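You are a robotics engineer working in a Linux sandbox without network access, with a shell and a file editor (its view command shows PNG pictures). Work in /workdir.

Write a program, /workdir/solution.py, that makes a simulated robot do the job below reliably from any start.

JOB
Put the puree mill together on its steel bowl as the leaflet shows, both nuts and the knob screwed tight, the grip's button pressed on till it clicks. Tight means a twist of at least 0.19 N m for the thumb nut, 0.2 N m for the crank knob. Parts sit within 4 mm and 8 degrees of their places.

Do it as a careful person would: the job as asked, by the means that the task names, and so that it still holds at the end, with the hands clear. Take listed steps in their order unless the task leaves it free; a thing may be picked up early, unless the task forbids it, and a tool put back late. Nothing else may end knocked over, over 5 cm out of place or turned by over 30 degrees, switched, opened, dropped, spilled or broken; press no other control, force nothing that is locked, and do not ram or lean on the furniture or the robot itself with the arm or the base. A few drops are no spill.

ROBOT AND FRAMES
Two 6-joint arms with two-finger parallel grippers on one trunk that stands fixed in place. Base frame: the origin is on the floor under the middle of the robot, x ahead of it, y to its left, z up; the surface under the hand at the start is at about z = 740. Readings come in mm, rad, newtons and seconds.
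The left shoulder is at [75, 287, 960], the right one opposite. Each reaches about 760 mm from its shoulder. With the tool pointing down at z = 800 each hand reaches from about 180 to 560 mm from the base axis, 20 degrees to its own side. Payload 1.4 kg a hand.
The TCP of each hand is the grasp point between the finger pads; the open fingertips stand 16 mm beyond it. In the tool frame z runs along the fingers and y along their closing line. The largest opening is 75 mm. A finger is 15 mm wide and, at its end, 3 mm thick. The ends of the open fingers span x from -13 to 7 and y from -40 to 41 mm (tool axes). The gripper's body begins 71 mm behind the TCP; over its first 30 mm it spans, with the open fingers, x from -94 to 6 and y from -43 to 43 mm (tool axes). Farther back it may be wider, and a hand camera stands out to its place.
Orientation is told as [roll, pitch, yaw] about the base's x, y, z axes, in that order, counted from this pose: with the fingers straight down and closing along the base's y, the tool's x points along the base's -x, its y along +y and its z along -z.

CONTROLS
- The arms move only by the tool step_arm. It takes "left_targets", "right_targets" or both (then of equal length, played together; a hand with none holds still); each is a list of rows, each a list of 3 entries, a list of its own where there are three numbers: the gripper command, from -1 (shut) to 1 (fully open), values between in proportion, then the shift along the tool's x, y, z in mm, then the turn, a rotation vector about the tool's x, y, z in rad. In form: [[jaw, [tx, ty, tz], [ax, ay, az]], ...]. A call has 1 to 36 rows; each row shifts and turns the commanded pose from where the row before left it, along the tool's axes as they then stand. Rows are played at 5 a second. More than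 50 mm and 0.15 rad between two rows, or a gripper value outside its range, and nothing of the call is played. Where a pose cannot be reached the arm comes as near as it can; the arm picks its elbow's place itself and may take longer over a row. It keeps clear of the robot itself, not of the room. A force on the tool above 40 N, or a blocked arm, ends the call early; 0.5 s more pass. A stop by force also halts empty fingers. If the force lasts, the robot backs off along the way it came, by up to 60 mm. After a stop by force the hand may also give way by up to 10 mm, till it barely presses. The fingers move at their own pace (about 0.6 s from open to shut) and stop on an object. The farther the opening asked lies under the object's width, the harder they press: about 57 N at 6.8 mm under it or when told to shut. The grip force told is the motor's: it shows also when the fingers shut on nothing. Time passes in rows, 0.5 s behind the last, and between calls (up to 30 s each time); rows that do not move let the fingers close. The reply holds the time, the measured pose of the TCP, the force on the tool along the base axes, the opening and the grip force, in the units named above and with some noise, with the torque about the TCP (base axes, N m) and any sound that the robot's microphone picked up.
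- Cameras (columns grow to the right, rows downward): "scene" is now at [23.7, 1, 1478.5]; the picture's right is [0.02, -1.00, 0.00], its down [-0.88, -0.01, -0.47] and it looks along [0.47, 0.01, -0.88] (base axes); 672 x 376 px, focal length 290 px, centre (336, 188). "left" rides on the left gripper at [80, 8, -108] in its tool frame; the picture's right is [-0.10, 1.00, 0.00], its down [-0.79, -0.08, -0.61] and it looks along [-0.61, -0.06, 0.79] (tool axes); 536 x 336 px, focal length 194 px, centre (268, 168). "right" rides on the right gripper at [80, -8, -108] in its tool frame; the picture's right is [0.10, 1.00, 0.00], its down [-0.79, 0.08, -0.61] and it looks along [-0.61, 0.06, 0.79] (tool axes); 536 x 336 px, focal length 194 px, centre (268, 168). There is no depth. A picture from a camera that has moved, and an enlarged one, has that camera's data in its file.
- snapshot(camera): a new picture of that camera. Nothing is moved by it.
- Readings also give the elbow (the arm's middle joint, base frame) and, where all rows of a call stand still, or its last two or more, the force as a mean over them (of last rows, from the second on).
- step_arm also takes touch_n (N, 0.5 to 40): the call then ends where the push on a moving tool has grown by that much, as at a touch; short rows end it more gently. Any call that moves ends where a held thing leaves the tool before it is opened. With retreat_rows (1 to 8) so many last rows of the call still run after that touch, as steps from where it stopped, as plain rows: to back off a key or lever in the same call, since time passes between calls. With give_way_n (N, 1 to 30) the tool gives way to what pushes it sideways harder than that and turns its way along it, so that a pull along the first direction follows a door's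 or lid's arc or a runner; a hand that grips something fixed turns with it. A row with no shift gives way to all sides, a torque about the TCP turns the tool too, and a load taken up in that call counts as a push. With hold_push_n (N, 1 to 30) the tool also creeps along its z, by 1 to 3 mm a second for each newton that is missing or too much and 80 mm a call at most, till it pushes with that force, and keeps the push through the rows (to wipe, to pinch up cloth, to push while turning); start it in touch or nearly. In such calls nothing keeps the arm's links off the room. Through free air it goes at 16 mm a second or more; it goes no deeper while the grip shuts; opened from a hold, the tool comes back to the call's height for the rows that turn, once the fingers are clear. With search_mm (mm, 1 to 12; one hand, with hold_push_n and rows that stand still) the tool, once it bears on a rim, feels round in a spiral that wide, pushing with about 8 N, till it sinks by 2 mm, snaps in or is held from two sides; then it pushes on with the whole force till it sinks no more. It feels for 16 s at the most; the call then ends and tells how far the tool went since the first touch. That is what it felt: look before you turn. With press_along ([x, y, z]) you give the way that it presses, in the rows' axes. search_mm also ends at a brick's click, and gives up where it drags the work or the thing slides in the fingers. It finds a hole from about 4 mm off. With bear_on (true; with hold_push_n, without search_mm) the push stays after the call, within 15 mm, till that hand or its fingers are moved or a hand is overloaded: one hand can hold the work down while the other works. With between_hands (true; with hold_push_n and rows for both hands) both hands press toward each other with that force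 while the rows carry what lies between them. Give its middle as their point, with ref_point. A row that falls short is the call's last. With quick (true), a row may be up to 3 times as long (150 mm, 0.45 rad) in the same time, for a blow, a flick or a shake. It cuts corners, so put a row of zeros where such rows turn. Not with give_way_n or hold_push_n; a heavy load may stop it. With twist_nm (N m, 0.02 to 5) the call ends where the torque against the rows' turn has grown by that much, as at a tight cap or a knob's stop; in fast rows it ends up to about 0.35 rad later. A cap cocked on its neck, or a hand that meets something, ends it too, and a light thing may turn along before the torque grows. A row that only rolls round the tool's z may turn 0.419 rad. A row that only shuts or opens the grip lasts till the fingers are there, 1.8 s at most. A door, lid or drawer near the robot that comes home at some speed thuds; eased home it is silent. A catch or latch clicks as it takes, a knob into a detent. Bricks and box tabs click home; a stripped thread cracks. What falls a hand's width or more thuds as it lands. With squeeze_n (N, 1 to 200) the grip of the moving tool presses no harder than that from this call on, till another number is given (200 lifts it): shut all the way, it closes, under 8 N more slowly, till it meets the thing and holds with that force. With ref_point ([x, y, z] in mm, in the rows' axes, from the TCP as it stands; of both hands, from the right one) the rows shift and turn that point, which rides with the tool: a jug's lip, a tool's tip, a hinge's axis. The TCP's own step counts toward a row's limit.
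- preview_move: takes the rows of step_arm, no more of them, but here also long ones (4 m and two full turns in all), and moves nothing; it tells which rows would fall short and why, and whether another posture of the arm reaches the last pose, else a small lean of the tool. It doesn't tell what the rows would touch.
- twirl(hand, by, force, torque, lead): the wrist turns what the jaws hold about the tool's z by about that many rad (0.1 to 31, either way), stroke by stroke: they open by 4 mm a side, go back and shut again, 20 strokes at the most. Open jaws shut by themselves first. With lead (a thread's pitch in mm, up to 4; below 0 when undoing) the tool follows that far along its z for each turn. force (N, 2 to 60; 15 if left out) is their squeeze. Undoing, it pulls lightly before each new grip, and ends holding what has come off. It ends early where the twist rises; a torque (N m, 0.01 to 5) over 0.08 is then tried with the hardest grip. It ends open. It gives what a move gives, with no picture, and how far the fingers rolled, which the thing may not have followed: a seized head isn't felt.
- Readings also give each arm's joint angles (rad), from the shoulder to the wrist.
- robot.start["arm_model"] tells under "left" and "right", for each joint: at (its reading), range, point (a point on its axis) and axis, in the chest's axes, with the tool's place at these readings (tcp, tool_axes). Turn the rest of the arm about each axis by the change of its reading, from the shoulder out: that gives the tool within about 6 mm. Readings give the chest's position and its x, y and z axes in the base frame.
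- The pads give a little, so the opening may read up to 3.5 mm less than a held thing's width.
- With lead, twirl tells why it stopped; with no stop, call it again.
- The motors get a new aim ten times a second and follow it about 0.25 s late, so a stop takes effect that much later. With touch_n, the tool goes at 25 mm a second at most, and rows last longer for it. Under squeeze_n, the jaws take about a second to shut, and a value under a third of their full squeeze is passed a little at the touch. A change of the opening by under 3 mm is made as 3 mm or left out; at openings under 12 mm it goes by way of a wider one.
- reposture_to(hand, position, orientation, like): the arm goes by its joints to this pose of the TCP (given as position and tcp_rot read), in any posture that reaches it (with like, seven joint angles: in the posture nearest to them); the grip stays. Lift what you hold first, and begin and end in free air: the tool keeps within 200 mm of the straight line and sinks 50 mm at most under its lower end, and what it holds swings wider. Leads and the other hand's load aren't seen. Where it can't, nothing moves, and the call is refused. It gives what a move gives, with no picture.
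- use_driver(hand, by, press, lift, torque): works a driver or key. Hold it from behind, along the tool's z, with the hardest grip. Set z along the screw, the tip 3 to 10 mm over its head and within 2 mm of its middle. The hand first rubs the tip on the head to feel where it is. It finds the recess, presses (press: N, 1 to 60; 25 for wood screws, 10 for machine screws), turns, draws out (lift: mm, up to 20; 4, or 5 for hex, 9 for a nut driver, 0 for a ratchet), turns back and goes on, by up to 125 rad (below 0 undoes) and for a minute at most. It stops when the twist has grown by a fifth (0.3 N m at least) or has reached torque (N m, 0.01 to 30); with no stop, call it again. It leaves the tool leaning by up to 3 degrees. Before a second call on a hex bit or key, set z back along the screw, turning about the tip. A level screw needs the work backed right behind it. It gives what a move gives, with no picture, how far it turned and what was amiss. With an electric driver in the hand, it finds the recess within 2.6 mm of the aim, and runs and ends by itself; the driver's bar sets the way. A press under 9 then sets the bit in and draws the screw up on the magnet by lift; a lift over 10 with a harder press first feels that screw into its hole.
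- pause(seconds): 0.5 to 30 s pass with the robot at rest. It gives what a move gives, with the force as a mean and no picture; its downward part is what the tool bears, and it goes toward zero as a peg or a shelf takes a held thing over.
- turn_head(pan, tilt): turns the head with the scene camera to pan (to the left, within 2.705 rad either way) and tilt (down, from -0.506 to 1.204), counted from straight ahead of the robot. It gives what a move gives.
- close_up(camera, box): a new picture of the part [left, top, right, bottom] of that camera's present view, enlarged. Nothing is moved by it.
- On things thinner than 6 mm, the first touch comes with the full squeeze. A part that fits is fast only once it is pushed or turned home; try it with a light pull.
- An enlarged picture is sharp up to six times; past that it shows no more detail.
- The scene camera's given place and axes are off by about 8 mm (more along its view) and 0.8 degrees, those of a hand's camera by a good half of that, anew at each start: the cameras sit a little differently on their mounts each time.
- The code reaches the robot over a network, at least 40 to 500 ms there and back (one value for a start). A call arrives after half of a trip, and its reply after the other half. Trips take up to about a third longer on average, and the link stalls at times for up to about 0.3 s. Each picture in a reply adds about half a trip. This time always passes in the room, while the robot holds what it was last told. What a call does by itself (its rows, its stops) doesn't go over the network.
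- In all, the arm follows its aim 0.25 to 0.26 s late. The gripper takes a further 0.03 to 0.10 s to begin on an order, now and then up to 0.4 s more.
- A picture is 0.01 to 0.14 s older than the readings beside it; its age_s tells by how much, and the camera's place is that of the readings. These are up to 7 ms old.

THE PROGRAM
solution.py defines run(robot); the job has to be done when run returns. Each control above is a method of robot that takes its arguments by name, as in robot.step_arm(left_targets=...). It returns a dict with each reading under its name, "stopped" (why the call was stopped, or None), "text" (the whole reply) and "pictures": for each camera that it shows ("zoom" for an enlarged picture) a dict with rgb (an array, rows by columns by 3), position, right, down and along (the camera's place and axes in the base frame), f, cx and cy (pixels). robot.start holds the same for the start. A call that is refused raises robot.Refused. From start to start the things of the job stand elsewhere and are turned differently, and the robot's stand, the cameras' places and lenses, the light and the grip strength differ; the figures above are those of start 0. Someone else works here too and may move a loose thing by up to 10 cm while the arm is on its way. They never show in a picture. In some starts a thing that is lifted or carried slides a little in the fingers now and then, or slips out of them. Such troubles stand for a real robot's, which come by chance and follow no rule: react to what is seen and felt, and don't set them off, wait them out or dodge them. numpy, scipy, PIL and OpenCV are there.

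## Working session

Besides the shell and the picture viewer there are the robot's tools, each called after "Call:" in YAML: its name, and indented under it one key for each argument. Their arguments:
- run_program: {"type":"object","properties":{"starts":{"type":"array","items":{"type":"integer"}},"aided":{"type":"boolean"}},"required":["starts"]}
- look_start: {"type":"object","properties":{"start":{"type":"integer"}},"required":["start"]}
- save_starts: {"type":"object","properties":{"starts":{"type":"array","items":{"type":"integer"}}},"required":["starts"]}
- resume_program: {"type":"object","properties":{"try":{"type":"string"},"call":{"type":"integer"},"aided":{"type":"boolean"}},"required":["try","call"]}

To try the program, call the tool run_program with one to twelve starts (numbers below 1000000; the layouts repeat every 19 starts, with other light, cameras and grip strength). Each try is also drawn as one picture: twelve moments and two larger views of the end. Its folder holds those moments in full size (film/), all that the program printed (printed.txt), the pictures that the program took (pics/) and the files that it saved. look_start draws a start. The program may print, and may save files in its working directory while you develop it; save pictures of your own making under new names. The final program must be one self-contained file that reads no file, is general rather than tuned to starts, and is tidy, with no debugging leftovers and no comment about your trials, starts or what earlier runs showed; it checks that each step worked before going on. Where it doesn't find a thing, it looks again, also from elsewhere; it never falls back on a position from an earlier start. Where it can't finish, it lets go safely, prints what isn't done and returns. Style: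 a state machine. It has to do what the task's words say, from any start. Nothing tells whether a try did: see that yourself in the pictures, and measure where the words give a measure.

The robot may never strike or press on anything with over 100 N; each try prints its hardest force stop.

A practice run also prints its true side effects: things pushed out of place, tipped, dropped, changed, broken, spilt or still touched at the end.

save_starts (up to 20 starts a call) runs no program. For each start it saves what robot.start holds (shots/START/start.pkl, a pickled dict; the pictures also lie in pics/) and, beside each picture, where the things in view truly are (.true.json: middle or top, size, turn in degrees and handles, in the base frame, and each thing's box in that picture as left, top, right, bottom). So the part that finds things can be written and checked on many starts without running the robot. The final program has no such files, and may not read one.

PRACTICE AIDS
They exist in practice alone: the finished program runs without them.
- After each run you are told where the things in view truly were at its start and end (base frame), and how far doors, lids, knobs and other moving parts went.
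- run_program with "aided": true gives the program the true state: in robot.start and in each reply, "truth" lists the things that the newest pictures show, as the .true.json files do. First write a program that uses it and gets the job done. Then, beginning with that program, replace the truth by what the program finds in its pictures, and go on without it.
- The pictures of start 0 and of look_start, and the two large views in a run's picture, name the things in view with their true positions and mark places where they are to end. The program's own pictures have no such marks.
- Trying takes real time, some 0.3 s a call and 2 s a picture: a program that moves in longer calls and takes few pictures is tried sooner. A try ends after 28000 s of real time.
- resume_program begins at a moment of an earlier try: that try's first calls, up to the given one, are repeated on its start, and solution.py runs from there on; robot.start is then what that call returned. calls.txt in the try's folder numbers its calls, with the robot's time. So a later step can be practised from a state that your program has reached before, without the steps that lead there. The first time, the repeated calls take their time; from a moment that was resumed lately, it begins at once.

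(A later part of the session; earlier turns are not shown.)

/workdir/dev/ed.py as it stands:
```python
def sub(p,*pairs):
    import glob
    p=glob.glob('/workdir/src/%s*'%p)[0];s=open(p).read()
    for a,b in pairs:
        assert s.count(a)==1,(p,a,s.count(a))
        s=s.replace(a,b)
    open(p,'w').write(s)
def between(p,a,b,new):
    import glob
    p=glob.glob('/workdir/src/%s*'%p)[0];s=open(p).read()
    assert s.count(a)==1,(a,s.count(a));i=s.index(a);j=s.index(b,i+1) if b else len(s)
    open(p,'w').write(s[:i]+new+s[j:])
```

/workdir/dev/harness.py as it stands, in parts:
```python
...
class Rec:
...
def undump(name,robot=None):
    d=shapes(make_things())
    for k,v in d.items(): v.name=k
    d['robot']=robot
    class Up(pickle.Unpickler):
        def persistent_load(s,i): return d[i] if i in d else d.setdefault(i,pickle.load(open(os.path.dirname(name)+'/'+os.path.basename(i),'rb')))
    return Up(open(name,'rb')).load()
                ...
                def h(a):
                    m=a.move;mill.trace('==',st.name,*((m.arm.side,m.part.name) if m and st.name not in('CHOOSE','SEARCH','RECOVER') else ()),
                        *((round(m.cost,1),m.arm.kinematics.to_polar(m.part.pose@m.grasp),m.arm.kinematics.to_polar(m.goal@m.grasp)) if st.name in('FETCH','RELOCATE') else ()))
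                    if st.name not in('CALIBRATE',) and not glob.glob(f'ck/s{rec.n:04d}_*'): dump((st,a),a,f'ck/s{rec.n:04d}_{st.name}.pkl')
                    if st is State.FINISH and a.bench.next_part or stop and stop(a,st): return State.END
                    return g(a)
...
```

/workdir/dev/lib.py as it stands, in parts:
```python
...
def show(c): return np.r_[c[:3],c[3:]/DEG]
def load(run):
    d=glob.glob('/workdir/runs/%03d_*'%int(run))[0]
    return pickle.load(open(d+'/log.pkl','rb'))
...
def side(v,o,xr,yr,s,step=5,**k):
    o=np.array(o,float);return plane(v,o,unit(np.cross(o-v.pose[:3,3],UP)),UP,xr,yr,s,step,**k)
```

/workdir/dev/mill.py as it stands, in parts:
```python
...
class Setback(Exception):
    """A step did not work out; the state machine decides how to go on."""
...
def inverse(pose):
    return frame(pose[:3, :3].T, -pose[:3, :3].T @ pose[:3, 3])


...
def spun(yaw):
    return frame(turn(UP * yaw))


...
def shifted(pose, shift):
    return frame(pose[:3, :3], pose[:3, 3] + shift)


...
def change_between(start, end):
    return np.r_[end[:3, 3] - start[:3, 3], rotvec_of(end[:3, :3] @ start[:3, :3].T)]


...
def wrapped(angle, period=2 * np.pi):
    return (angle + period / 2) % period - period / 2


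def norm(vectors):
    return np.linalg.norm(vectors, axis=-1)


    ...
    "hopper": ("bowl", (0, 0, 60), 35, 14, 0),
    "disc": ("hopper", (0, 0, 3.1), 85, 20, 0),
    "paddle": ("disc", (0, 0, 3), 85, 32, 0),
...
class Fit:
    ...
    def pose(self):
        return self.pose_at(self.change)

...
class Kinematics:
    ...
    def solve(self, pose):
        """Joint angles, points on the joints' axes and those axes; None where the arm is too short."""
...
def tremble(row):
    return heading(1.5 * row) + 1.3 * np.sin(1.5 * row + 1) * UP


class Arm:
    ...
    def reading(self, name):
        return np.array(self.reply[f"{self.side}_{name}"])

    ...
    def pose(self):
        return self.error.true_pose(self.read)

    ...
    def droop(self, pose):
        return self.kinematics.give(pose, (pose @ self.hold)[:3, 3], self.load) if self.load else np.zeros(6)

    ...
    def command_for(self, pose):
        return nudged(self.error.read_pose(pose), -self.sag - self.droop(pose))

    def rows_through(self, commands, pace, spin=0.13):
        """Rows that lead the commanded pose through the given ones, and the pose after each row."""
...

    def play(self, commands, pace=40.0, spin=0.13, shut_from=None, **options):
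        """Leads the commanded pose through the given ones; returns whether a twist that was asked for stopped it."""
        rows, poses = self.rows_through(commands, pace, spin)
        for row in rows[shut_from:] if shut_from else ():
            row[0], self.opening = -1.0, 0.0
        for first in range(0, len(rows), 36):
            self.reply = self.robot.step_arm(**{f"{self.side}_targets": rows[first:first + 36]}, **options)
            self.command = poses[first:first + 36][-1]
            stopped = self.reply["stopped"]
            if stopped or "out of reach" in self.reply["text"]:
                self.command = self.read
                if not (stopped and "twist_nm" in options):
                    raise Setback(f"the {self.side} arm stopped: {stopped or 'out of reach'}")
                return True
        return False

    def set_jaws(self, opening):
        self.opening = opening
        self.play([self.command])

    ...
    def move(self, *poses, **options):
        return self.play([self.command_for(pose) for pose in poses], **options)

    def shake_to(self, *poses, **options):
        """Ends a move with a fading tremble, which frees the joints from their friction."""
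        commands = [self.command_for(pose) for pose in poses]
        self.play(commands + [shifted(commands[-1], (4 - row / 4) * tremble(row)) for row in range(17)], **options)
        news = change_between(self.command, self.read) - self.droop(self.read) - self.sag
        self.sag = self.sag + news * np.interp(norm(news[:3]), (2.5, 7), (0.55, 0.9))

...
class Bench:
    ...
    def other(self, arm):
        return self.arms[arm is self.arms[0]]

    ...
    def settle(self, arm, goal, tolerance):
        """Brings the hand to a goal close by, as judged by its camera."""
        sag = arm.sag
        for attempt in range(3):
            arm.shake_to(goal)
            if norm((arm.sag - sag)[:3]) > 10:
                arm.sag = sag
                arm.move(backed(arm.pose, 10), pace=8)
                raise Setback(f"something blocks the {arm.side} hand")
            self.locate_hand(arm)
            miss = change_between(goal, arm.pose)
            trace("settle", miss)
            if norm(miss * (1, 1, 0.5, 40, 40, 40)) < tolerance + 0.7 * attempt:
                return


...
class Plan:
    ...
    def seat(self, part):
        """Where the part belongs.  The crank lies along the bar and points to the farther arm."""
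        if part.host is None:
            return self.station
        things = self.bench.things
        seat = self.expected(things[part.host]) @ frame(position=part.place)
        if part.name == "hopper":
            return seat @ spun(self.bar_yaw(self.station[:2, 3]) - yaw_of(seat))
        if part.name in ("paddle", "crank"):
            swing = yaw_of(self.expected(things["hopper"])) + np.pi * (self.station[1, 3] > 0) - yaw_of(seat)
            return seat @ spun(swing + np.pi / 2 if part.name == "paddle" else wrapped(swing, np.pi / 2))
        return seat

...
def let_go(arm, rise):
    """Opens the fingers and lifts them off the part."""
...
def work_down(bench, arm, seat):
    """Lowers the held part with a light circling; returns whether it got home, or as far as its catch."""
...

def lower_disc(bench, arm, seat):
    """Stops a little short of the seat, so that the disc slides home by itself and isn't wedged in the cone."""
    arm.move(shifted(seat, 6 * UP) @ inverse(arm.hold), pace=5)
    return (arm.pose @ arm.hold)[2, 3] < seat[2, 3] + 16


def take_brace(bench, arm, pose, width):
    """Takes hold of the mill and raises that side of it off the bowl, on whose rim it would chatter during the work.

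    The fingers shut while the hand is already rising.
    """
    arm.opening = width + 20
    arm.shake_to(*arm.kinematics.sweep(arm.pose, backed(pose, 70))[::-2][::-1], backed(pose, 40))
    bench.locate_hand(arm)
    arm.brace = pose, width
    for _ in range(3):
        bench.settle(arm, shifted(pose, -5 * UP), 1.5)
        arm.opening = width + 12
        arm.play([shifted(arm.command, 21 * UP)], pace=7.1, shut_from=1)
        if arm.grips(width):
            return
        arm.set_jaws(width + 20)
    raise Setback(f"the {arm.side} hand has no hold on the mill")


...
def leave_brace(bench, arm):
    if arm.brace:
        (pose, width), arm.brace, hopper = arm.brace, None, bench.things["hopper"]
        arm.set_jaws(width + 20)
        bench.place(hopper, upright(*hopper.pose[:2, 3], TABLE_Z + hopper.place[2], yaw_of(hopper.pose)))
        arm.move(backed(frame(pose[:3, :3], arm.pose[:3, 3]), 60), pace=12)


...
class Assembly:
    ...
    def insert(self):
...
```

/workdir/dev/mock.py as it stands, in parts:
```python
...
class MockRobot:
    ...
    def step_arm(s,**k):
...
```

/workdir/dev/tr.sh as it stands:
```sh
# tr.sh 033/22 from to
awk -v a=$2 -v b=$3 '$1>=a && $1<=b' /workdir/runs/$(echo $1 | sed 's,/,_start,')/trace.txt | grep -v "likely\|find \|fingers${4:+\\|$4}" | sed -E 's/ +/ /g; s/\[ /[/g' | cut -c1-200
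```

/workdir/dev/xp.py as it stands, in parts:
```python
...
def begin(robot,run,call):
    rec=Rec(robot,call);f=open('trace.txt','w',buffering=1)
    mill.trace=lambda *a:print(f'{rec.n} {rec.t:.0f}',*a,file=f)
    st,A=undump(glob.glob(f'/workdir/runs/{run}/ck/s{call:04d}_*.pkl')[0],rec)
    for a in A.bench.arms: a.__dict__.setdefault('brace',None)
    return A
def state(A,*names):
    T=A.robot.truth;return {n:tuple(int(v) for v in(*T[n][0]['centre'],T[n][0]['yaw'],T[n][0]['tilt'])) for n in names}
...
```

```bash
cd /workdir; sh dev/tr.sh 042/25 860 1000; cat dev/xp.py; cat dev/lib.py; cat dev/fitview.py; cat dev/pics.py
```

```text
861 1458 look right 136 [-0.78 0.68 -2.22 -0.14 -0.05 0.05]
862 1458 hold grip True [(0.57, 390)] [0.16 0.28 1.51 0.3 -0.33 -0. ] [314.01 34.86 944.99] 76.9 T[312.0, 35.0] z[945.0, 979.0] yaw166.0 tilt0
862 1458 measure crank True [(0.68, 367)] [-0.25 -0.1 -0.78 -0. -0. -1.74] [327.46 -13.25 877.94] 105.2 T[319.0, 10.0] z[878.0, 932.0] yaw106.0 tilt0
862 1458 == INSERT right grip
864 1464 look right 129 [-0.21 0.03 0.59 0.02 0. 0.01]
864 1464 settle [0.6 0.74 -0.07 -0. 0. 0. ]
865 1467 down 34.8 33.9
866 1470 down 21.9 20.5
867 1474 down -3 0.1
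867 1474 grips right True 24 22.8 54.1
870 1477 == CHECK right grip
871 1477 look left 96 [0.11 -0.17 0.48 0.05 0.07 0. ]
873 1477 look right 141 [-0.01 0.15 1.7 0.06 -0.02 0.07]
874 1477 measure hopper True [(0.73, 997)] [0.21 -0. 0.26 -0. 0. -0.65] [328.4 -13.89 800.42] 106.1 T[327.0, -14.0] z[800.0, 884.0] yaw108.0 tilt0
875 1477 look left 100 [-0.23 0.22 -0.36 -0.03 -0.06 -0.03]
877 1477 look right 128 [-0.14 0.84 -0.61 -0.03 -0.06 -0.11]
878 1477 measure grip True [(0.63, 643)] [-1.32 -0.91 -0.04 -0.52 0.14 -0. ] [313.76 34.23 890.16] 74.6 T[312.0, 34.0] z[890.0, 924.0] yaw165.0 tilt0
878 1477 check grip [-1.32 -0.91 -0.04] 0.5 -30.0
878 1477 ## The grip is in place.
878 1477 == CHOOSE
878 1477 == FETCH left button 2.1 [313.74 0.14 759.9 -0.04 -0. -0.21 -0. ] [366.31 -0.8 944.4 -0.78 -0. -0.21 0. ]
883 1491 look left 688 [-0.22 -0.1 0.74 -0.11 0.04 -0.07]
884 1491 measure button True [(0.79, 230)] [-0.01 -0.01 0. 0. -0. -0. ] [372.6 344.99 740. ] -9.0 T[367.0, 345.0] z[740.0, 754.0] yaw-151.0 tilt0
887 1500 look left 789 [0.32 0.01 -0.23 0.05 0.05 0.09]
887 1500 settle [-2.06 3.75 -0.08 -0. -0. 0. ]
889 1505 look left 730 [-0.04 -0.05 -0.03 -0.08 0.02 -0.01]
889 1505 settle [0.41 0.26 -0.33 -0. -0. 0. ]
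890 1506 grips left True 17 16.0 54.4
891 1508 == ALIGN left button
893 1517 grips left True 17 16.0 54.5
894 1517 look left 200 [-0.91 -0.68 -0.13 0.15 -0.03 -0.08]
896 1517 look right 34 [0.69 2.15 2.32 -0.35 0.41 -0.04]
897 1517 hold button True [(0.71, 347)] [0.08 1.16 1.05 0.07 0.09 -0. ] [337.97 16.24 915.87] -105.4 T[336.0, 16.0] z[915.0, 929.0] yaw113.0 tilt0
897 1517 measure crank True [(0.48, 310), (0.1, 330)] [-0.16 0.32 0.51 -0. 0. 0.94] [327.52 -12.93 878.71] 105.5 T[319.0, 9.0] z[878.0, 932.0] yaw106.0 tilt0
897 1517 == BRACE left button
899 1526 look right 35 [0.73 -0.07 -0.2 0.05 -0.24 -0.08]
901 1530 look right NOMATCH [0. 0. 0. 0. 0. 0.]
901 1530 settle [-0.65 -1.57 1.93 -0. -0. 0.01]
903 1536 look right NOMATCH [0. 0. 0. 0. 0. 0.]
903 1536 settle [-0.3 0.1 0.81 -0. 0. -0. ]
904 1539 grips right True 30 29.5 53.7
905 1539 look left 193 [0.11 0.28 -0.13 -0.05 0. -0.02]
906 1539 measure hopper True [(0.82, 595)] [0.7 -4.19 1.99 -1.49 -0.3 0.13] [328.94 -17.75 802.41] 106.2 T[327.0, -17.0] z[799.0, 889.0] yaw108.0 tilt2
906 1539 raised 4.1 1.5
906 1539 measure crank True [(0.59, 177)] [0.21 0.51 -0.01 0. -0.01 -0.3 ] [328.01 -14.58 880.63] 105.4 T[319.0, 8.0] z[878.0, 934.0] yaw106.0 tilt2
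906 1539 == INSERT left button
908 1544 look left 167 [0.13 0.53 0.39 -0. -0.03 0.16]
908 1544 settle [3.64 -4.37 2.03 -0. -0. 0. ]
910 1548 look left 161 [0.1 -0.44 -0.53 0.02 0.06 -0.1 ]
910 1548 settle [0.65 -1.18 -0.58 -0. -0. 0. ]
911 1552 down 0.0 7.4
912 1552 look left 160 [-0.71 -0.39 0.34 -0.02 -0.18 0.07]
912 1552 stuck 7.7
915 1560 look left 154 [0.21 0.01 0.26 0.12 0.13 -0.12]
915 1560 stuck 8.0
918 1569 look left 163 [1.16 1.2 -0.7 -0.2 -0.06 0.22]
918 1569 stuck 7.7
921 1577 look left 167 [-0.3 -0.51 0.48 0.11 0.05 -0.14]
921 1577 stuck 8.0
921 1577 grips left True 17 16.0 53.9
924 1581 == ALIGN left button
925 1586 grips left True 17 16.0 54.4
928 1590 look left 178 [-0.68 -0.09 -0.66 -0.05 -0.02 0.08]
930 1590 look right NOMATCH [0. 0. 0. 0. 0. 0.]
931 1590 hold button True [(0.57, 385)] [0.13 0.41 0.31 0.35 -0.15 -0. ] [314.91 34.16 947.58] -104.9 T[313.0, 33.0] z[946.0, 961.0] yaw113.0 tilt1
931 1590 measure crank False [(0.19, 259), (0.08, 343)] [0. 0. 0. 0. 0. 0.] [328.43 -16.61 878.28] 105.4 T[318.0, 6.0] z[878.0, 932.0] yaw109.0 tilt0
931 1590 ## Setback: the crank is not seen where it was.
931 1590 == FINISH left button
from harness import *
def begin(robot,run,call):
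    rec=Rec(robot,call);f=open('trace.txt','w',buffering=1)
    mill.trace=lambda *a:print(f'{rec.n} {rec.t:.0f}',*a,file=f)
    st,A=undump(glob.glob(f'/workdir/runs/{run}/ck/s{call:04d}_*.pkl')[0],rec)
    for a in A.bench.arms: a.__dict__.setdefault('brace',None)
    return A
def state(A,*names):
    T=A.robot.truth;return {n:tuple(int(v) for v in(*T[n][0]['centre'],T[n][0]['yaw'],T[n][0]['tilt'])) for n in names}
class Teller:
    def __init__(s,A,*names): s.A,s.names=A,names;s.last=state(A,*names);print(s.last)
    def __call__(s,tag,arm=None):
        now=state(s.A,*s.names);d={n:tuple(int(x) for x in np.subtract(now[n],s.last[n])) for n in now};s.last=now
        print(tag,*([] if arm is None else [np.round(arm.reading('ft_force')).astype(int)]),*[f'{n}{v}'.replace(' ','') for n,v in d.items() if max(map(abs,v))>1],end='; ')
import glob,sys,types,pickle,time,os,json
_src=''.join(open(f).read() for f in sorted(glob.glob('/workdir/src/*.py')))
open('/workdir/dev/_mill_%d.py'%os.getpid(),'w').write(_src); os.replace('/workdir/dev/_mill_%d.py'%os.getpid(),'/workdir/dev/mill.py')
sys.dont_write_bytecode=True
import mill
from mill import *
from base import Log
np.set_printoptions(precision=2,suppress=True,linewidth=200)
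def show(c): return np.r_[c[:3],c[3:]/DEG]
def load(run):
    d=glob.glob('/workdir/runs/%03d_*'%int(run))[0]
    return pickle.load(open(d+'/log.pkl','rb'))
def save_img(ims,cols=2,name='/workdir/m.png'):
    h=max(i.shape[0] for i in ims);w=max(i.shape[1] for i in ims)
    W=np.zeros((h*((len(ims)+cols-1)//cols),w*cols,3),np.uint8)
    for j,i in enumerate(ims): W[h*(j//cols):h*(j//cols)+i.shape[0],w*(j%cols):w*(j%cols)+i.shape[1]]=i if i.ndim==3 else i[...,None]
    cv2.imwrite(name,W[...,::-1])
I4=np.eye(4)
def bright(rgb,gain=1.25,gamma=.75): return np.clip(255*(rgb/255.*gain)**gamma,0,255).astype(np.uint8)
def overlay(view,bodies,others=(),size=(536,400),crop=True,label='',margin=12):
    t=EdgeTrack(view,bodies,others)
    px=view.project(t.points)
    lo,hi=(px.min(0)-margin,px.max(0)+margin) if crop and len(px) else (np.zeros(2),view.size-1.)
    s=np.min(np.array(size)/(hi-lo)); o=(lo+hi)/2-np.array(size)/2/s
    im=cv2.warpAffine(bright(view.rgb),np.array([[s,0,-o[0]*s],[0,s,-o[1]*s]]),size,flags=cv2.INTER_CUBIC)
    for p in np.round((px-o)*s).astype(int):
        if 0<=p[0]<size[0] and 0<=p[1]<size[1]: im[p[1],p[0]:p[0]+2]=(255,0,255) if im[p[1],p[0],0]<im[p[1],p[0],1]+30. else (0,255,255)
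    cv2.putText(im,str(label),(3,12),0,.45,(255,255,0))
    return im
def plane(v,o,ex,ey,xr,yr,s,step=10,gain=1.25,gamma=.75):
    X,Y=np.meshgrid(np.arange(xr[0],xr[1],1/s),np.arange(yr[1],yr[0],-1/s))
    uv=v.project(np.array(o)+X[...,None]*ex+Y[...,None]*ey).astype(np.float32)
    im=bright(cv2.remap(v.rgb,uv[...,0],uv[...,1],cv2.INTER_CUBIC),gain,gamma)
    ov=im.copy()
    for x in range(int(np.ceil(xr[0]/step))*step,int(xr[1]),step):
        u=int(round((x-xr[0])*s)); cv2.line(ov,(u,0),(u,im.shape[0]),(0,0,255),1); cv2.putText(im,str(x),(u+1,10),0,.35,(255,255,0))
    for y in range(int(np.ceil(yr[0]/step))*step,int(yr[1]),step):
        u=int(round((yr[1]-y)*s)); cv2.line(ov,(0,u),(im.shape[1],u),(0,0,255),1); cv2.putText(im,str(y),(0,u-1),0,.35,(255,255,0))
    return cv2.addWeighted(im,.8,ov,.2,0)
def side(v,o,xr,yr,s,step=5,**k):
    o=np.array(o,float);return plane(v,o,unit(np.cross(o-v.pose[:3,3],UP)),UP,xr,yr,s,step,**k)
"""fitview.py rundir-prefix name... : overlays of saved fits"""
from harness import *
d=glob.glob('/workdir/runs/'+sys.argv[1].replace('/','_start'))[0];ims=[]
for n in sys.argv[2:]:
    for p in sorted(glob.glob(d+f'/ck/f*{n}*.pkl')):
        f=max(undump(p),key=lambda x:x.score)
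        for v in f.views: ims.append(overlay(v,[(s,f.pose@pl) for s,pl in f.shapes],f.others,size=(400,300),label=os.path.basename(p)[1:-4]+' %.2f'%f.score,margin=int(os.environ.get('M',25))))
save_img(ims,min(len(ims),4))
"""pics.py 028/32 call... : the pictures of these calls"""
from lib import *
d=glob.glob('/workdir/runs/'+sys.argv[1].replace('/','_start'))[0]
calls=[int(l.split()[0]) for l in open(d+'/calls.txt') if 'snapshot' in l or 'close_up' in l]
files=[f for f in sorted(glob.glob(d+'/pics/*.png'),key=lambda f:int(os.path.basename(f).split('_')[0]))]
m=dict(zip(calls[::-1],files[::-1]));ims=[]
for n in map(int,sys.argv[2:]):
    im=np.ascontiguousarray(bright(cv2.imread(m[n])[...,::-1]));im=cv2.resize(im,(536,int(536*im.shape[0]/im.shape[1])),interpolation=cv2.INTER_AREA);cv2.putText(im,str(n),(3,14),0,.5,(255,255,0));ims.append(im)
save_img(ims,min(len(ims),3 if len(ims)!=4 else 2))
```

```bash
cd /workdir; cat > /tmp/e.py <<'EOF'
import sys; sys.path.insert(0,'/workdir/dev')
from ed import *
sub('70',("return seat @ spun(swing + np.pi / 2 if part.name == \"paddle\" else wrapped(swing, np.pi / 2))",
 "return seat @ spun(swing + (np.pi / 2 if part.name == \"paddle\" else -wrapped(swing, np.pi / 2)))"))
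between('50','    def play(self','    def set_jaws','''    def play(self, commands, pace=40.0, spin=0.13, shut_from=None, **options):
        """Leads the commanded pose through the given ones; returns whether a twist that was asked for stopped it."""
        while commands:
            rows, poses = self.rows_through(commands, pace, spin)
            for row in rows[shut_from:] if shut_from else ():
                row[0], self.opening = -1.0, 0.0
            self.reply = self.robot.step_arm(**{f"{self.side}_targets": rows[:36]}, **options)
            self.command, commands, stopped = poses[:36][-1], poses[36:], self.reply["stopped"]
            if stopped or "out of reach" in self.reply["text"]:
                miss, self.command = change_between(self.command, self.read) - self.droop(self.read), self.read
                if stopped and "twist_nm" in options:
                    return True
                if stopped or norm(miss[:3]) > 22 or norm(miss[3:]) > 0.25:
                    raise Setback(f"the {self.side} arm stopped: {stopped or 'out of reach'}")
        return False

''')
sub('60',("            arm.shake_to(goal)\n","            arm.shake_to(goal, pace=12)\n"))
sub('35',('"disc": ("hopper", (0, 0, 3.1), 85, 20, 0)','"disc": ("hopper", (0, 0, 3.1), 85, 38, 0)'))
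between('80','def lower_disc','def take_brace','''def lower_disc(bench, arm, seat):
    """Stops a little short of the seat, so that the disc slides home by itself and isn't wedged in the cone."""
    command = arm.command_for(shifted(seat, 14 * UP) @ inverse(arm.hold))
    arm.play([shifted(command, share * (28 * UP + 2.5 * tremble(row))) for row, share in enumerate(np.linspace(1, 0, 18))])
    return (arm.pose @ arm.hold)[2, 3] < seat[2, 3] + 24


''')
EOF
python3 /tmp/e.py; grep -h "out of reach" runs/042_start*/calls.txt | head; python3 - <<'EOF'
import pickle,glob
for d in sorted(glob.glob('/workdir/runs/042_*')):
    L=pickle.load(open(d+'/log.pkl','rb'))
    for n,name,k,r in L:
        if 'out of reach' in r.get('text',''):
            t=r['text'];i=t.index('out of reach');print(d[-7:],n,r['stopped'],repr(t[max(0,i-150):i+200]))
EOF
```

```text
start25 543 None "th: 42.1\nright_gripper_force: 0.0\nright_joint angles: [0.648, 0.415, 0.0, 1.67, 1.065, 1.504, -1.415]\nright_elbow: [160.9, -223.9, 1202.1]\nright hand out of reach, approached as far as the arm can: row 1 (row 1: the arm can't take that pose from this posture; short by 0.0 mm and 0.052 rad)\nright joints allow a turn about the tool's z of: [3.665, -0"
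start32 79 None "h: 15.6\nright_gripper_force: 58.7\nright_joint angles: [0.99, 0.946, 0.0, 1.216, 0.962, 1.604, -0.106]\nright_elbow: [188.9, -103.9, 1114.0]\nright hand out of reach, approached as far as the arm can: row 16 (row 16: the arm would meet the other arm; short by 6.0 mm and 0.0 rad)\nright joints allow a turn about the tool's z of: [2.269, 0.0]\nchest posit"
```

```bash
cd /workdir; cat > solution.py <<'EOF'
import sys; sys.path.insert(0,'/workdir/dev')
from xp import *
def run(robot):
    A=begin(robot,'042_start25',906);b=A.bench;_,arm,part,_,_=A.move;seat=A.seat;h=b.other(arm)
    def tell(tag):
        A.robot.snapshot(camera='left');T=A.robot.truth
        print(tag,round((arm.pose@arm.hold)[2,3]-seat[2,3],1),arm.reading('ft_force'),h.reading('ft_force') if 0 else arm.reply[h.side+'_ft_force'],[(n,T[n][0]['centre'][:2],T[n][0]['foot_top_z'],T[n][0]['tilt']) for n in('button','grip','hopper')],arm.reply.get('heard'))
    b.settle(arm,shifted(seat,12.5*UP)@inverse(arm.hold),1.0);tell('settled')
    part.catch=7
    print(work_down(b,arm,seat));tell('down')
    tool=shifted(seat,4*UP)@inverse(arm.hold)
    for push in range(4,33,4):
        arm.load=-push;arm.move(tool,pace=5);tell(push)
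        if arm.reply.get('heard'): break
    arm.load=0;arm.move(seat@inverse(arm.hold),pace=10);tell('relaxed')
    let_go(arm,30);tell('let go')
    leave_brace(b,h);tell('left')
EOF
```

```text
(no output)
```

Call:
resume_program:
  try: "042_start25"
  call: 906
  aided: true

```text
start 25: the program ran to its end; ended at 1571 s after 28 calls; force stops 0; side effects: none; picture: runs/043_start25/film.png
truly, at the start (base frame, mm): mill bowl middle [546.0, 11.0, 777.0], turned -14.0 degrees; mill hopper middle [568.0, 311.0, 782.0], turned 98.0 degrees; sieve disc middle [576.0, -170.0, 757.0], turned 131.0 degrees; mill paddle middle [582.0, -412.0, 788.0], turned -3.0 degrees; mill spring middle [409.0, 110.0, 747.0], turned -75.0 degrees; thrust collar middle [480.0, -290.0, 743.0], turned 92.0 degrees; cross bar middle [362.0, 207.0, 757.0], turned -91.0 degrees; mill crank middle [341.0, 46.0, 767.0], turned -78.0 degrees; wooden grip middle [369.0, -349.0, 757.0], turned 87.0 degrees; thumb nut middle [387.0, -32.0, 747.0], turned 43.0 degrees; thumb nut middle [454.0, -346.0, 747.0], turned -147.0 degrees; crank knob middle [635.0, -292.0, 747.0], turned 54.0 degrees; grip button middle [456.0, -181.0, 747.0], turned 146.0 degrees; bar rest middle [362.0, 207.0, 747.0], turned -91.0 degrees
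truly, at the end (base frame, mm): mill bowl middle [327.0, -17.0, 777.0], turned -86.0 degrees; mill hopper middle [327.0, -18.0, 842.0], turned 108.0 degrees; sieve disc middle [326.0, -18.0, 820.0], turned -167.0 degrees; mill paddle middle [327.0, -17.0, 854.0], turned 102.0 degrees; mill spring middle [326.0, -17.0, 851.0], turned -152.0 degrees; thrust collar middle [327.0, -18.0, 862.0], turned 175.0 degrees; cross bar middle [327.0, -17.0, 869.0], turned -72.0 degrees; mill crank middle [320.0, 6.0, 905.0], turned 107.0 degrees; wooden grip middle [312.0, 31.0, 907.0], turned 165.0 degrees; thumb nut middle [301.0, 64.0, 879.0], turned 138.0 degrees; thumb nut middle [353.0, -100.0, 879.0], turned -24.0 degrees; crank knob middle [327.0, -17.0, 897.0], turned -60.0 degrees; grip button middle [312.0, 31.0, 931.0], turned 113.0 degrees; bar rest middle [362.0, 207.0, 747.0], turned -91.0 degrees
settled 13.3 [-0.1 -0.7  0.7] [1.3, 1.9, -3.6] [('button', [312.0, 33.0], [937.0, 952.0], 2), ('grip', [312.0, 33.0], [890.0, 925.0], 2), ('hopper', [327.0, -17.0], [799.0, 889.0], 2)] None
True
down 4.2 [-0.5  0.7 -0.8] [-0.8, 1.2, -5.3] [('button', [311.0, 34.0], [928.0, 943.0], 2), ('grip', [312.0, 33.0], [890.0, 925.0], 2), ('hopper', [327.0, -17.0], [799.0, 889.0], 2)] None
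4 1.2 [-2.5  2.5 -0.4] [-0.2, 0.3, -5.3] [('button', [311.0, 34.0], [925.0, 940.0], 1), ('grip', [312.0, 33.0], [890.0, 925.0], 2), ('hopper', [327.0, -17.0], [799.0, 889.0], 2)] None
8 0.8 [ 2.4 -2.5  6.3] [0.9, 0.7, -5.3] [('button', [311.0, 34.0], [925.0, 940.0], 1), ('grip', [312.0, 33.0], [890.0, 925.0], 2), ('hopper', [327.0, -17.0], [799.0, 889.0], 2)] None
12 -0.3 [-1.3  0.8  7.4] [0.1, 1.4, -5.4] [('button', [311.0, 34.0], [925.0, 940.0], 2), ('grip', [312.0, 33.0], [890.0, 924.0], 2), ('hopper', [327.0, -17.0], [799.0, 889.0], 2)] None
16 -0.6 [ 1.2 -1.1 13.2] [0.3, 1.9, -5.5] [('button', [311.0, 35.0], [925.0, 940.0], 2), ('grip', [312.0, 33.0], [890.0, 924.0], 2), ('hopper', [327.0, -17.0], [799.0, 889.0], 2)] None
20 -2.4 [-2.4  2.3 15. ] [0.5, 0.7, -4.8] [('button', [311.0, 34.0], [924.0, 939.0], 2), ('grip', [312.0, 33.0], [890.0, 924.0], 2), ('hopper', [327.0, -17.0], [799.0, 889.0], 2)] snap
relaxed 0.4 [ 0.5 -0.9 -0.7] [0.0, 0.4, -4.5] [('button', [312.0, 34.0], [924.0, 939.0], 2), ('grip', [312.0, 33.0], [890.0, 925.0], 2), ('hopper', [327.0, -17.0], [799.0, 889.0], 2)] None
let go 31.2 [-1.6  1.4 -1.5] [0.3, 0.6, -3.7] [('button', [311.0, 34.0], [924.0, 939.0], 2), ('grip', [312.0, 33.0], [890.0, 925.0], 2), ('hopper', [327.0, -17.0], [799.0, 889.0], 2)] None
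left 31.2 [-1.6  1.4 -1.5] [0.3, 0.6, -3.7] [('button', [312.0, 31.0], [924.0, 938.0], 0), ('grip', [312.0, 31.0], [890.0, 924.0], 0), ('hopper', [327.0, -18.0], [800.0, 884.0], 0)] None
```

View /workdir/runs/043_start25/film.png

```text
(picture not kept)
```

```bash
cd /workdir; cat > solution.py <<'EOF'
import sys; sys.path.insert(0,'/workdir/dev')
from xp import *
def run(robot):
    A=begin(robot,'042_start25',906);b=A.bench;_,arm,part,_,_=A.move;seat=A.seat;h=b.other(arm)
    def off(): return (arm.pose@arm.hold-seat)[:3,3]
    b.settle(arm,shifted(seat,12.5*UP)@inverse(arm.hold),1.0)
    for sway in (1.0,2.0):
        print('sway',sway)
        for dy in (3,1.5,0,-1.5,-3):
            for dx in (-3,-1.5,0,1.5,3):
                command=arm.command_for(shifted(seat,(dx,dy,0))@inverse(arm.hold))
                up=shifted(arm.command,14*UP)
                arm.play([up]+[shifted(command,np.interp(row,(0,5,16),(15,12,1))*UP+np.interp(row,(0,6,15,16),(3,sway,sway,0))*tremble(row)) for row in range(17)],pace=8)
                o=off();print('%s(%4.1f %4.1f %3.1f)'%('IN ' if o[2]<5 else '-- ',*o),end=' ')
            A.robot.snapshot(camera='left');print(state(A,'grip'))
EOF
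```

```text
(no output)
```

Call:
resume_program:
  try: "042_start25"
  call: 906
  aided: true

```text
start 25: the program ran to its end; ended at 1774 s after 66 calls; force stops 0; side effects: mill hopper is still touched; mill button is still touched; picture: runs/044_start25/film.png
truly, at the start (base frame, mm): mill bowl middle [546.0, 11.0, 777.0], turned -14.0 degrees; mill hopper middle [568.0, 311.0, 782.0], turned 98.0 degrees; sieve disc middle [576.0, -170.0, 757.0], turned 131.0 degrees; mill paddle middle [582.0, -412.0, 788.0], turned -3.0 degrees; mill spring middle [409.0, 110.0, 747.0], turned -75.0 degrees; thrust collar middle [480.0, -290.0, 743.0], turned 92.0 degrees; cross bar middle [362.0, 207.0, 757.0], turned -91.0 degrees; mill crank middle [341.0, 46.0, 767.0], turned -78.0 degrees; wooden grip middle [369.0, -349.0, 757.0], turned 87.0 degrees; thumb nut middle [387.0, -32.0, 747.0], turned 43.0 degrees; thumb nut middle [454.0, -346.0, 747.0], turned -147.0 degrees; crank knob middle [635.0, -292.0, 747.0], turned 54.0 degrees; grip button middle [456.0, -181.0, 747.0], turned 146.0 degrees; bar rest middle [362.0, 207.0, 747.0], turned -91.0 degrees
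truly, at the end (base frame, mm): mill bowl middle [327.0, -17.0, 777.0], turned -86.0 degrees; mill hopper middle [326.0, -17.0, 844.0], turned 107.0 degrees; sieve disc middle [325.0, -18.0, 823.0], turned -167.0 degrees; mill paddle middle [326.0, -16.0, 856.0], turned 101.0 degrees; mill spring middle [326.0, -16.0, 854.0], turned -153.0 degrees; thrust collar middle [326.0, -15.0, 864.0], turned 174.0 degrees; cross bar middle [326.0, -16.0, 871.0], turned -73.0 degrees; mill crank middle [319.0, 9.0, 906.0], turned 106.0 degrees; wooden grip middle [312.0, 34.0, 907.0], turned 165.0 degrees; thumb nut middle [301.0, 66.0, 878.0], turned 138.0 degrees; thumb nut middle [352.0, -98.0, 884.0], turned -24.0 degrees; crank knob middle [325.0, -15.0, 899.0], turned -60.0 degrees; grip button middle [312.0, 28.0, 941.0], turned 114.0 degrees; bar rest middle [362.0, 207.0, 747.0], turned -91.0 degrees
sway 1.0
-- (-3.9  2.6 7.1) -- (-2.4  3.4 7.2) -- (-1.3  3.4 7.4) -- ( 1.1  4.1 7.1) -- ( 2.3  3.1 7.4) {'grip': (312, 34, 907, 164, 2)}
-- (-4.5  1.6 7.2) -- (-2.0  1.7 7.4) IN (-1.1  0.3 3.2) -- (-0.8  2.4 7.1) -- ( 1.3  2.5 7.2) {'grip': (312, 34, 907, 165, 2)}
-- (-5.8  0.1 7.3) -- (-3.9 -1.1 7.5) -- (-2.7 -0.9 7.3) -- (-1.5 -1.0 7.6) IN (-0.6  0.0 3.7) {'grip': (312, 34, 907, 165, 2)}
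-- (-6.2 -2.8 7.5) -- (-4.2 -2.4 7.6) -- (-4.1 -3.5 7.7) -- (-2.0 -3.2 7.6) -- (-1.4 -3.0 7.6) {'grip': (312, 34, 907, 165, 2)}
-- (-6.0 -4.6 7.4) -- (-5.2 -4.2 8.0) -- (-4.5 -5.0 7.7) -- (-3.6 -4.8 8.1) -- (-1.5 -5.4 7.7) {'grip': (312, 34, 907, 165, 2)}
sway 2.0
-- (-8.7  1.0 7.5) -- (-6.9  1.6 7.4) -- (-5.2  1.4 7.7) -- (-3.7  1.2 7.7) -- (-1.9  1.8 7.5) {'grip': (312, 34, 907, 165, 2)}
-- (-7.8 -0.6 7.7) -- (-6.3  0.7 7.9) -- (-5.0 -0.1 7.6) -- (-3.2  0.1 7.7) -- (-2.1  0.5 7.6) {'grip': (312, 34, 907, 165, 2)}
-- (-7.5 -1.8 7.8) -- (-5.8 -1.6 7.7) -- (-4.6 -1.9 7.6) -- (-3.5 -1.9 7.7) -- (-1.0 -1.2 7.5) {'grip': (312, 34, 907, 165, 2)}
-- (-6.6 -3.6 9.4) -- (-5.6 -2.5 8.4) -- (-4.0 -2.1 7.8) -- (-1.8 -3.8 7.8) -- (-0.2 -2.9 7.6) {'grip': (312, 34, 907, 165, 2)}
-- (-6.3 -4.8 7.8) -- (-5.0 -5.0 8.5) -- (-2.9 -4.4 8.4) -- (-1.8 -4.7 9.0) -- ( 0.5 -5.4 9.0) {'grip': (312, 34, 907, 165, 2)}
```

```bash
cd /workdir; cat > solution.py <<'EOF'
import sys; sys.path.insert(0,'/workdir/dev')
from xp import *
def run(robot):
    A=begin(robot,'042_start25',906);b=A.bench;_,arm,part,_,_=A.move;seat=A.seat;h=b.other(arm)
    def off(): return (arm.pose@arm.hold-seat)[:3,3]
    def dq(): return np.round(1000*(arm.kinematics.solve(arm.read)[0]-arm.kinematics.solve(arm.command)[0]))
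    b.settle(arm,shifted(seat,12.5*UP)@inverse(arm.hold),1.0);print(off(),dq())
    sway=1.0
    for dx in (-3,-1.5,0,1.5,3)*2:
        command=arm.command_for(shifted(seat,(dx,3,0))@inverse(arm.hold))
        up=shifted(arm.command,14*UP)
        arm.play([up]+[shifted(command,np.interp(row,(0,5,16),(15,12,1))*UP+np.interp(row,(0,6,15,16),(3,sway,sway,0))*tremble(row)) for row in range(17)],pace=8)
        print(off()-(dx,3,0),dq())
    for i in range(3):
        sag=arm.sag;arm.shake_to(shifted(seat,13*UP)@inverse(arm.hold),pace=12);arm.sag=sag;print('shake',off(),dq())
    for sway in (0,1,2.4,3.5,0):
        command=arm.command_for(shifted(seat,(0,0,14))@inverse(arm.hold))
        arm.play([shifted(command,np.interp(row,(0,12,22),(12,12,0))*UP+np.interp(row,(0,12,21,22),(4,sway,sway,0))*tremble(row)) for row in range(23)],pace=12)
        print('free',sway,off(),dq())
EOF
```

```text
(no output)
```

Call:
resume_program:
  try: "042_start25"
  call: 906
  aided: true

```text
start 25: the program ran to its end; ended at 1633 s after 22 calls; force stops 0; side effects: mill hopper is still touched; mill button is still touched; picture: runs/045_start25/film.png
truly, at the start (base frame, mm): mill bowl middle [546.0, 11.0, 777.0], turned -14.0 degrees; mill hopper middle [568.0, 311.0, 782.0], turned 98.0 degrees; sieve disc middle [576.0, -170.0, 757.0], turned 131.0 degrees; mill paddle middle [582.0, -412.0, 788.0], turned -3.0 degrees; mill spring middle [409.0, 110.0, 747.0], turned -75.0 degrees; thrust collar middle [480.0, -290.0, 743.0], turned 92.0 degrees; cross bar middle [362.0, 207.0, 757.0], turned -91.0 degrees; mill crank middle [341.0, 46.0, 767.0], turned -78.0 degrees; wooden grip middle [369.0, -349.0, 757.0], turned 87.0 degrees; thumb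 nut middle [387.0, -32.0, 747.0], turned 43.0 degrees; thumb nut middle [454.0, -346.0, 747.0], turned -147.0 degrees; crank knob middle [635.0, -292.0, 747.0], turned 54.0 degrees; grip button middle [456.0, -181.0, 747.0], turned 146.0 degrees; bar rest middle [362.0, 207.0, 747.0], turned -91.0 degrees
truly, at the end (base frame, mm): mill bowl middle [327.0, -17.0, 777.0], turned -86.0 degrees; mill hopper middle [327.0, -17.0, 844.0], turned 107.0 degrees; sieve disc middle [326.0, -18.0, 822.0], turned -167.0 degrees; mill paddle middle [326.0, -16.0, 856.0], turned 101.0 degrees; mill spring middle [326.0, -16.0, 853.0], turned -153.0 degrees; thrust collar middle [326.0, -15.0, 864.0], turned 174.0 degrees; cross bar middle [326.0, -16.0, 871.0], turned -72.0 degrees; mill crank middle [319.0, 8.0, 906.0], turned 106.0 degrees; wooden grip middle [312.0, 34.0, 907.0], turned 164.0 degrees; thumb nut middle [301.0, 66.0, 878.0], turned 138.0 degrees; thumb nut middle [352.0, -98.0, 884.0], turned -24.0 degrees; crank knob middle [325.0, -15.0, 899.0], turned -60.0 degrees; grip button middle [312.0, 33.0, 948.0], turned 113.0 degrees; bar rest middle [362.0, 207.0, 747.0], turned -91.0 degrees
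[ 0.78 -1.44 12.47] [ 1. 83. 51. -7. 16. 27.]
[-0.68 -0.3   7.7 ] [ 3. 83. 27. 16. 17. 24.]
[-0.55 -0.93  7.69] [ 4. 84. 26. 15. 19. 24.]
[-0.33 -0.39  7.48] [ 3. 80. 31. 11. 19. 23.]
[-0.52 -0.41  7.38] [ 4. 79. 33. 10. 20. 24.]
[-0.15  0.31  7.49] [ 3. 82. 28. 15. 22. 24.]
[-0.48 -0.28  7.37] [ 3. 75. 39.  4. 18. 25.]
[-0.85 -0.21  7.6 ] [ 4. 81. 30. 14. 19. 26.]
[-0.43  0.15  7.49] [ 3. 80. 31. 12. 21. 25.]
[-0.58  0.16  7.77] [ 3. 74. 37.  7. 21. 26.]
[-1.14  0.41  7.49] [ 4. 78. 33. 13. 22. 26.]
shake [-1.18 -0.58 14.19] [ 5. 81. 50. -2. 18. 26.]
shake [-0.56 -1.03 15.78] [ 4. 81. 43.  2. 18. 25.]
shake [-0.56 -0.39 15.69] [ 4. 81. 44.  4. 19. 26.]
free 0 [-0.38 -0.97 16.39] [ 5. 85. 40.  6. 19. 25.]
free 1 [-0.87 -0.86 16.3 ] [ 5. 83. 42.  5. 19. 26.]
free 2.4 [-1.07 -1.19 16.59] [ 6. 82. 43.  4. 18. 27.]
free 3.5 [ 0.14 -1.24 17.28] [ 3. 84. 37.  6. 18. 23.]
free 0 [-0.1  -0.98 16.19] [ 4. 86. 39.  6. 18. 24.]
```

```bash
cd /workdir/dev; cat sag.py; cat > sag2.py <<'EOF'
from harness import *
d=glob.glob('/workdir/runs/'+sys.argv[1].replace('/','_start'))[0]
for p in sorted(glob.glob(d+'/ck/s*.pkl')):
    if not any(k in p for k in ('INSERT','CHECK')): continue
    st,A=undump(p)
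    print(os.path.basename(p)[1:-4],A.move.arm.side[0],A.move.part.name,*[show(a.sag).round(1) for a in A.bench.arms])
EOF
python3 sag2.py 042/25
```

```text
from lib import *
rows_=[]
for d in sorted(glob.glob('/workdir/runs/028_*')):
    L=pickle.load(open(d+'/log.pkl','rb'));s=int(d.split('start')[1]);f=f'/workdir/shots/{s}/start.pkl'
    st=pickle.load(open('/workdir/shots/0/start.pkl','rb'));b=Bench(types.SimpleNamespace(start=st));C={}
    for n,name,k,r in L:
        if name!='step_arm': continue
        h='left' if 'left_targets' in k else 'right';arm=b.arms[h=='right'];arm.reply=r;rows=k[h+'_targets']
        if h not in C: C[h]=park_pose(arm);continue
        old=C[h]
        for j,t,a in rows: C[h]=C[h]@frame(turn(a),t)
        if len(rows)>=17 and .2<norm(np.array(rows[-1][1]))<.45 and s==25:
            q=arm.kinematics.solve(arm.read)[0]-arm.kinematics.solve(C[h])[0];dq=arm.kinematics.solve(C[h])[0]-arm.kinematics.solve(old)[0]
            print(s,n,h[0],len(rows),arm.kinematics.to_polar(C[h])[[0,2]].round(),change_between(C[h],arm.read)[:3].round(1),(q*1e3).round().astype(int),(dq*1e3).round().astype(int))
0105_CHECK l bowl [ 0.4  1.5 -1.2  0.3 -0.4  0. ] [-0.3  0.7 -0.2  0.   0.1  0. ]
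0124_INSERT l hopper [-0.5  0.3  0.1 -0.3  0.1 -0.1] [-0.3  0.7 -0.2  0.   0.1  0. ]
0131_CHECK l hopper [-0.6 -0.1  0.4 -0.4  0.2 -0. ] [-0.3  0.7 -0.2  0.   0.1  0. ]
0151_INSERT r disc [-0.6 -0.1  0.4 -0.4  0.2 -0. ] [-1.   0.8 -0.5 -0.1  0.1  0.1]
0161_CHECK r disc [-0.6 -0.1  0.4 -0.4  0.2 -0. ] [-2.2  0.2 -1.8 -0.3  0.3  0.1]
0185_INSERT r paddle [-0.6 -0.1  0.4 -0.4  0.2 -0. ] [-1.2  0.8 -2.4 -0.   0.3 -0. ]
0193_CHECK r paddle [-0.6 -0.1  0.4 -0.4  0.2 -0. ] [-1.3  0.1 -2.  -0.2  0.4  0.1]
0232_INSERT l spring [-0.4  1.6 -0.8  0.2 -0.1 -0.1] [-1.3  0.1 -2.  -0.2  0.4  0.1]
0243_CHECK l spring [-0.2  1.7 -0.   0.  -0.2  0. ] [-1.3  0.1 -2.  -0.2  0.4  0.1]
0268_INSERT r collar [-0.2  1.7 -0.   0.  -0.2  0. ] [-1.1  0.7 -0.9  0.1  0.   0.1]
0278_CHECK r collar [-0.2  1.7 -0.   0.  -0.2  0. ] [-0.4  0.6 -0.8  0.   0.1  0.2]
0301_INSERT l bar [-1.1  0.4 -1.   0.1 -0.  -0.1] [-0.4  0.6 -0.8  0.   0.1  0.2]
0317_CHECK l bar [-2.3  0.  -2.4  0.1  0.1 -0.1] [-0.4  0.6 -0.8  0.   0.1  0.2]
0346_INSERT l left nut [-1.4  0.7 -0.4 -0.  -0.1 -0. ] [-1.1  0.7 -0.9 -0.   0.2  0.2]
0417_CHECK l left nut [-1.2  1.1 -1.5  0.1 -0.  -0.1] [-1.1  0.7 -0.9 -0.   0.2  0.2]
0454_INSERT r right nut [-1.4  0.4 -1.4  0.   0.3  0.7] [ -2.5  -0.4 -12.6  -1.1   0.8   0.1]
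0589_CHECK r right nut [ -5.4   6.8 -13.    2.    1.6   1. ] [ 1.4 -0.9  0.5 -0.4 -0.2  0.3]
0619_INSERT l crank [ -4.9   9.5 -25.6   3.9   2.    0.9] [ 1.4 -0.9  0.5 -0.4 -0.2  0.3]
0631_CHECK l crank [ -5.1   6.5 -26.7   3.6   2.2   0.9] [ 1.4 -0.9  0.5 -0.4 -0.2  0.3]
0665_INSERT r knob [ -8.1   9.7 -25.5   3.7   2.3   1. ] [ 0.5 -2.  -1.1 -0.5 -0.4  0.6]
0835_CHECK r knob [ -8.1   9.7 -25.5   3.7   2.3   1. ] [-0.   0.4  0.5  0.  -0.2  0. ]
0862_INSERT r grip [ -8.1   9.7 -25.5   3.7   2.3   1. ] [ 0.  -0.1 -0.9 -0.1 -0.  -0.3]
0870_CHECK r grip [ -8.1   9.7 -25.5   3.7   2.3   1. ] [ 0.4  0.3 -1.3 -0.1  0.  -0.2]
0906_INSERT l button [ -8.6  12.7 -44.1   6.1   4.5   1.5] [ 0.2 -0.7  0.2 -0.1  0.  -0.1]
```

```bash
cd /workdir/dev; cat calls.py; python3 calls.py 042/25 412 421; python3 calls.py 042/25 584 592;  python3 calls.py 042/25 336 346
```

```text
"""calls.py 028/25 a b"""
import pickle,sys,glob,numpy as np
np.set_printoptions(precision=2,suppress=True,linewidth=200)
d=glob.glob('/workdir/runs/'+sys.argv[1].replace('/','_start'))[0];L=pickle.load(open(d+'/log.pkl','rb'))
for n,name,k,r in L:
    if int(sys.argv[2])<=n<=int(sys.argv[3]) and name=='step_arm':
        h='left' if 'left_targets' in k else 'right';rows=k[h+'_targets']
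        print(n,r['time'],h[0],len(rows),'jaw %.0f'%((rows[-1][0]+1)*37.5),np.array(r[h+'_position']),np.array(r[h+'_tcp_rot']),'F',np.array(r[h+'_ft_force']),'T',np.array(r[h+'_wrist_torque']),r[h+'_gripper_width'],r[h+'_gripper_force'],r.get('heard') or '',(r['stopped'] or '')[:70])
412 758.0 l 1 jaw 42 [312.1  47.6 891.2] [-0.06  0.02  0.97] F [-1.3 -0.5 -1.4] T [0.02 0.02 0.08] 41.7 0.0  
413 758.8 l 1 jaw 42 [312.4  46.5 891.9] [-0.06  0.02  0.99] F [-0.3  0.9  0. ] T [ 0.01  0.01 -0.06] 41.7 0.2  
414 759.6 l 1 jaw 42 [312.4  46.6 891.9] [-0.06  0.02  0.99] F [-0.2  0.3 -0.7] T [ 0.   -0.04  0.  ] 41.7 0.1  
415 760.8 l 3 jaw 42 [313.   47.4 912.7] [-0.05  0.02  0.99] F [ 0.  -0.5 -2. ] T [-0.02 -0.05  0.03] 41.7 0.1  
416 761.8 r 1 jaw 50 [ 374.5 -121.3  868. ] [ 0.01 -0.74  1.93] F [-0.4 -0.5 -0.3] T [ 0.01  0.01 -0.02] 49.6 0.0  
417 763.4 r 5 jaw 50 [ 384.8 -160.2  899.9] [ 0.02 -0.75  1.92] F [-1.3  0.8 -1.1] T [ 0.04 -0.03 -0.01] 49.6 0.1  
418 766.5 r 12 jaw 50 [ 237.8 -186.   984.7] [-0.01 -0.73  1.02] F [ 0.9 -1.3  1.4] T [ 0.03 -0.04  0.08] 49.6 0.0  
419 767.5 r 1 jaw 75 [ 237.4 -185.4  984.7] [-0.02 -0.73  1.02] F [ 0.1 -0.4  1.8] T [ 0.01 -0.07  0.05] 74.5 0.0  
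584 1050.3 r 1 jaw 42 [ 359.8 -101.8  891.3] [-0.01 -0.05  2.26] F [-2.  -1.1 -0.4] T [-0.04  0.    0.06] 41.7 0.0  
585 1051.1 r 1 jaw 42 [ 359.8 -102.1  891.5] [-0.01 -0.05  2.26] F [ 1.   2.3 -0.2] T [ 0.01 -0.02 -0.04] 41.7 0.0  
586 1051.9 r 1 jaw 42 [ 359.7 -102.   891.4] [-0.01 -0.05  2.26] F [ 1.6 -0.1 -0.1] T [0.03 0.   0.01] 41.7 0.2  
587 1053.1 r 3 jaw 42 [ 359.7 -102.   911.4] [ 0.   -0.05  2.26] F [-1.4 -0.5 -1.4] T [ 0.05 -0.03 -0.04] 41.7 0.0  
588 1054.1 l 1 jaw 50 [294.5  68.9 871.1] [-0.07 -0.72 -1.12] F [ 1.2 -0.9  0.1] T [ 0.01 -0.01 -0.06] 50.5 0.1  
589 1055.7 l 5 jaw 50 [279.7 109.8 907.4] [-0.07 -0.73 -1.11] F [ 1.2 -1.7 -1.2] T [-0.01 -0.05  0.06] 50.5 0.0  
590 1057.2 l 4 jaw 50 [206.7 100.1 994.7] [-0.08 -0.73 -0.73] F [ 1.3  3.8 -3.6] T [-0.04  0.02 -0.09] 50.5 0.1  
591 1058.2 l 1 jaw 75 [207.   99.8 995.5] [-0.08 -0.73 -0.73] F [-0.3  0.9 -0.7] T [-0.01 -0.01 -0.03] 74.5 0.0  
339 623.8 l 8 jaw 0 [315.8  48.2 919.3] [-0.02 -0.01  1.17] F [ 2.4 -1.1  0.4] T [-0.07  0.07 -0.09] 24.6 53.8  
340 630.4 r 30 jaw 50 [ 384.6 -145.5  895.6] [-0.01 -0.76  1.94] F [-0.4 -0.2 -0.9] T [-0.02 -0.01 -0.01] 50.0 0.0  
342 635.1 r 19 jaw 50 [ 375.3 -118.9  859.7] [-0.01 -0.76  1.94] F [-0.2 -0.5 -0.1] T [ 0.02 -0.01  0.03] 50.0 0.1  
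344 637.1 r 3 jaw 0 [ 375.7 -121.8  868.1] [ 0.   -0.74  1.94] F [ 1.   1.5 -4.8] T [-0.17 -0.11 -0.04] 29.5 54.1  
```

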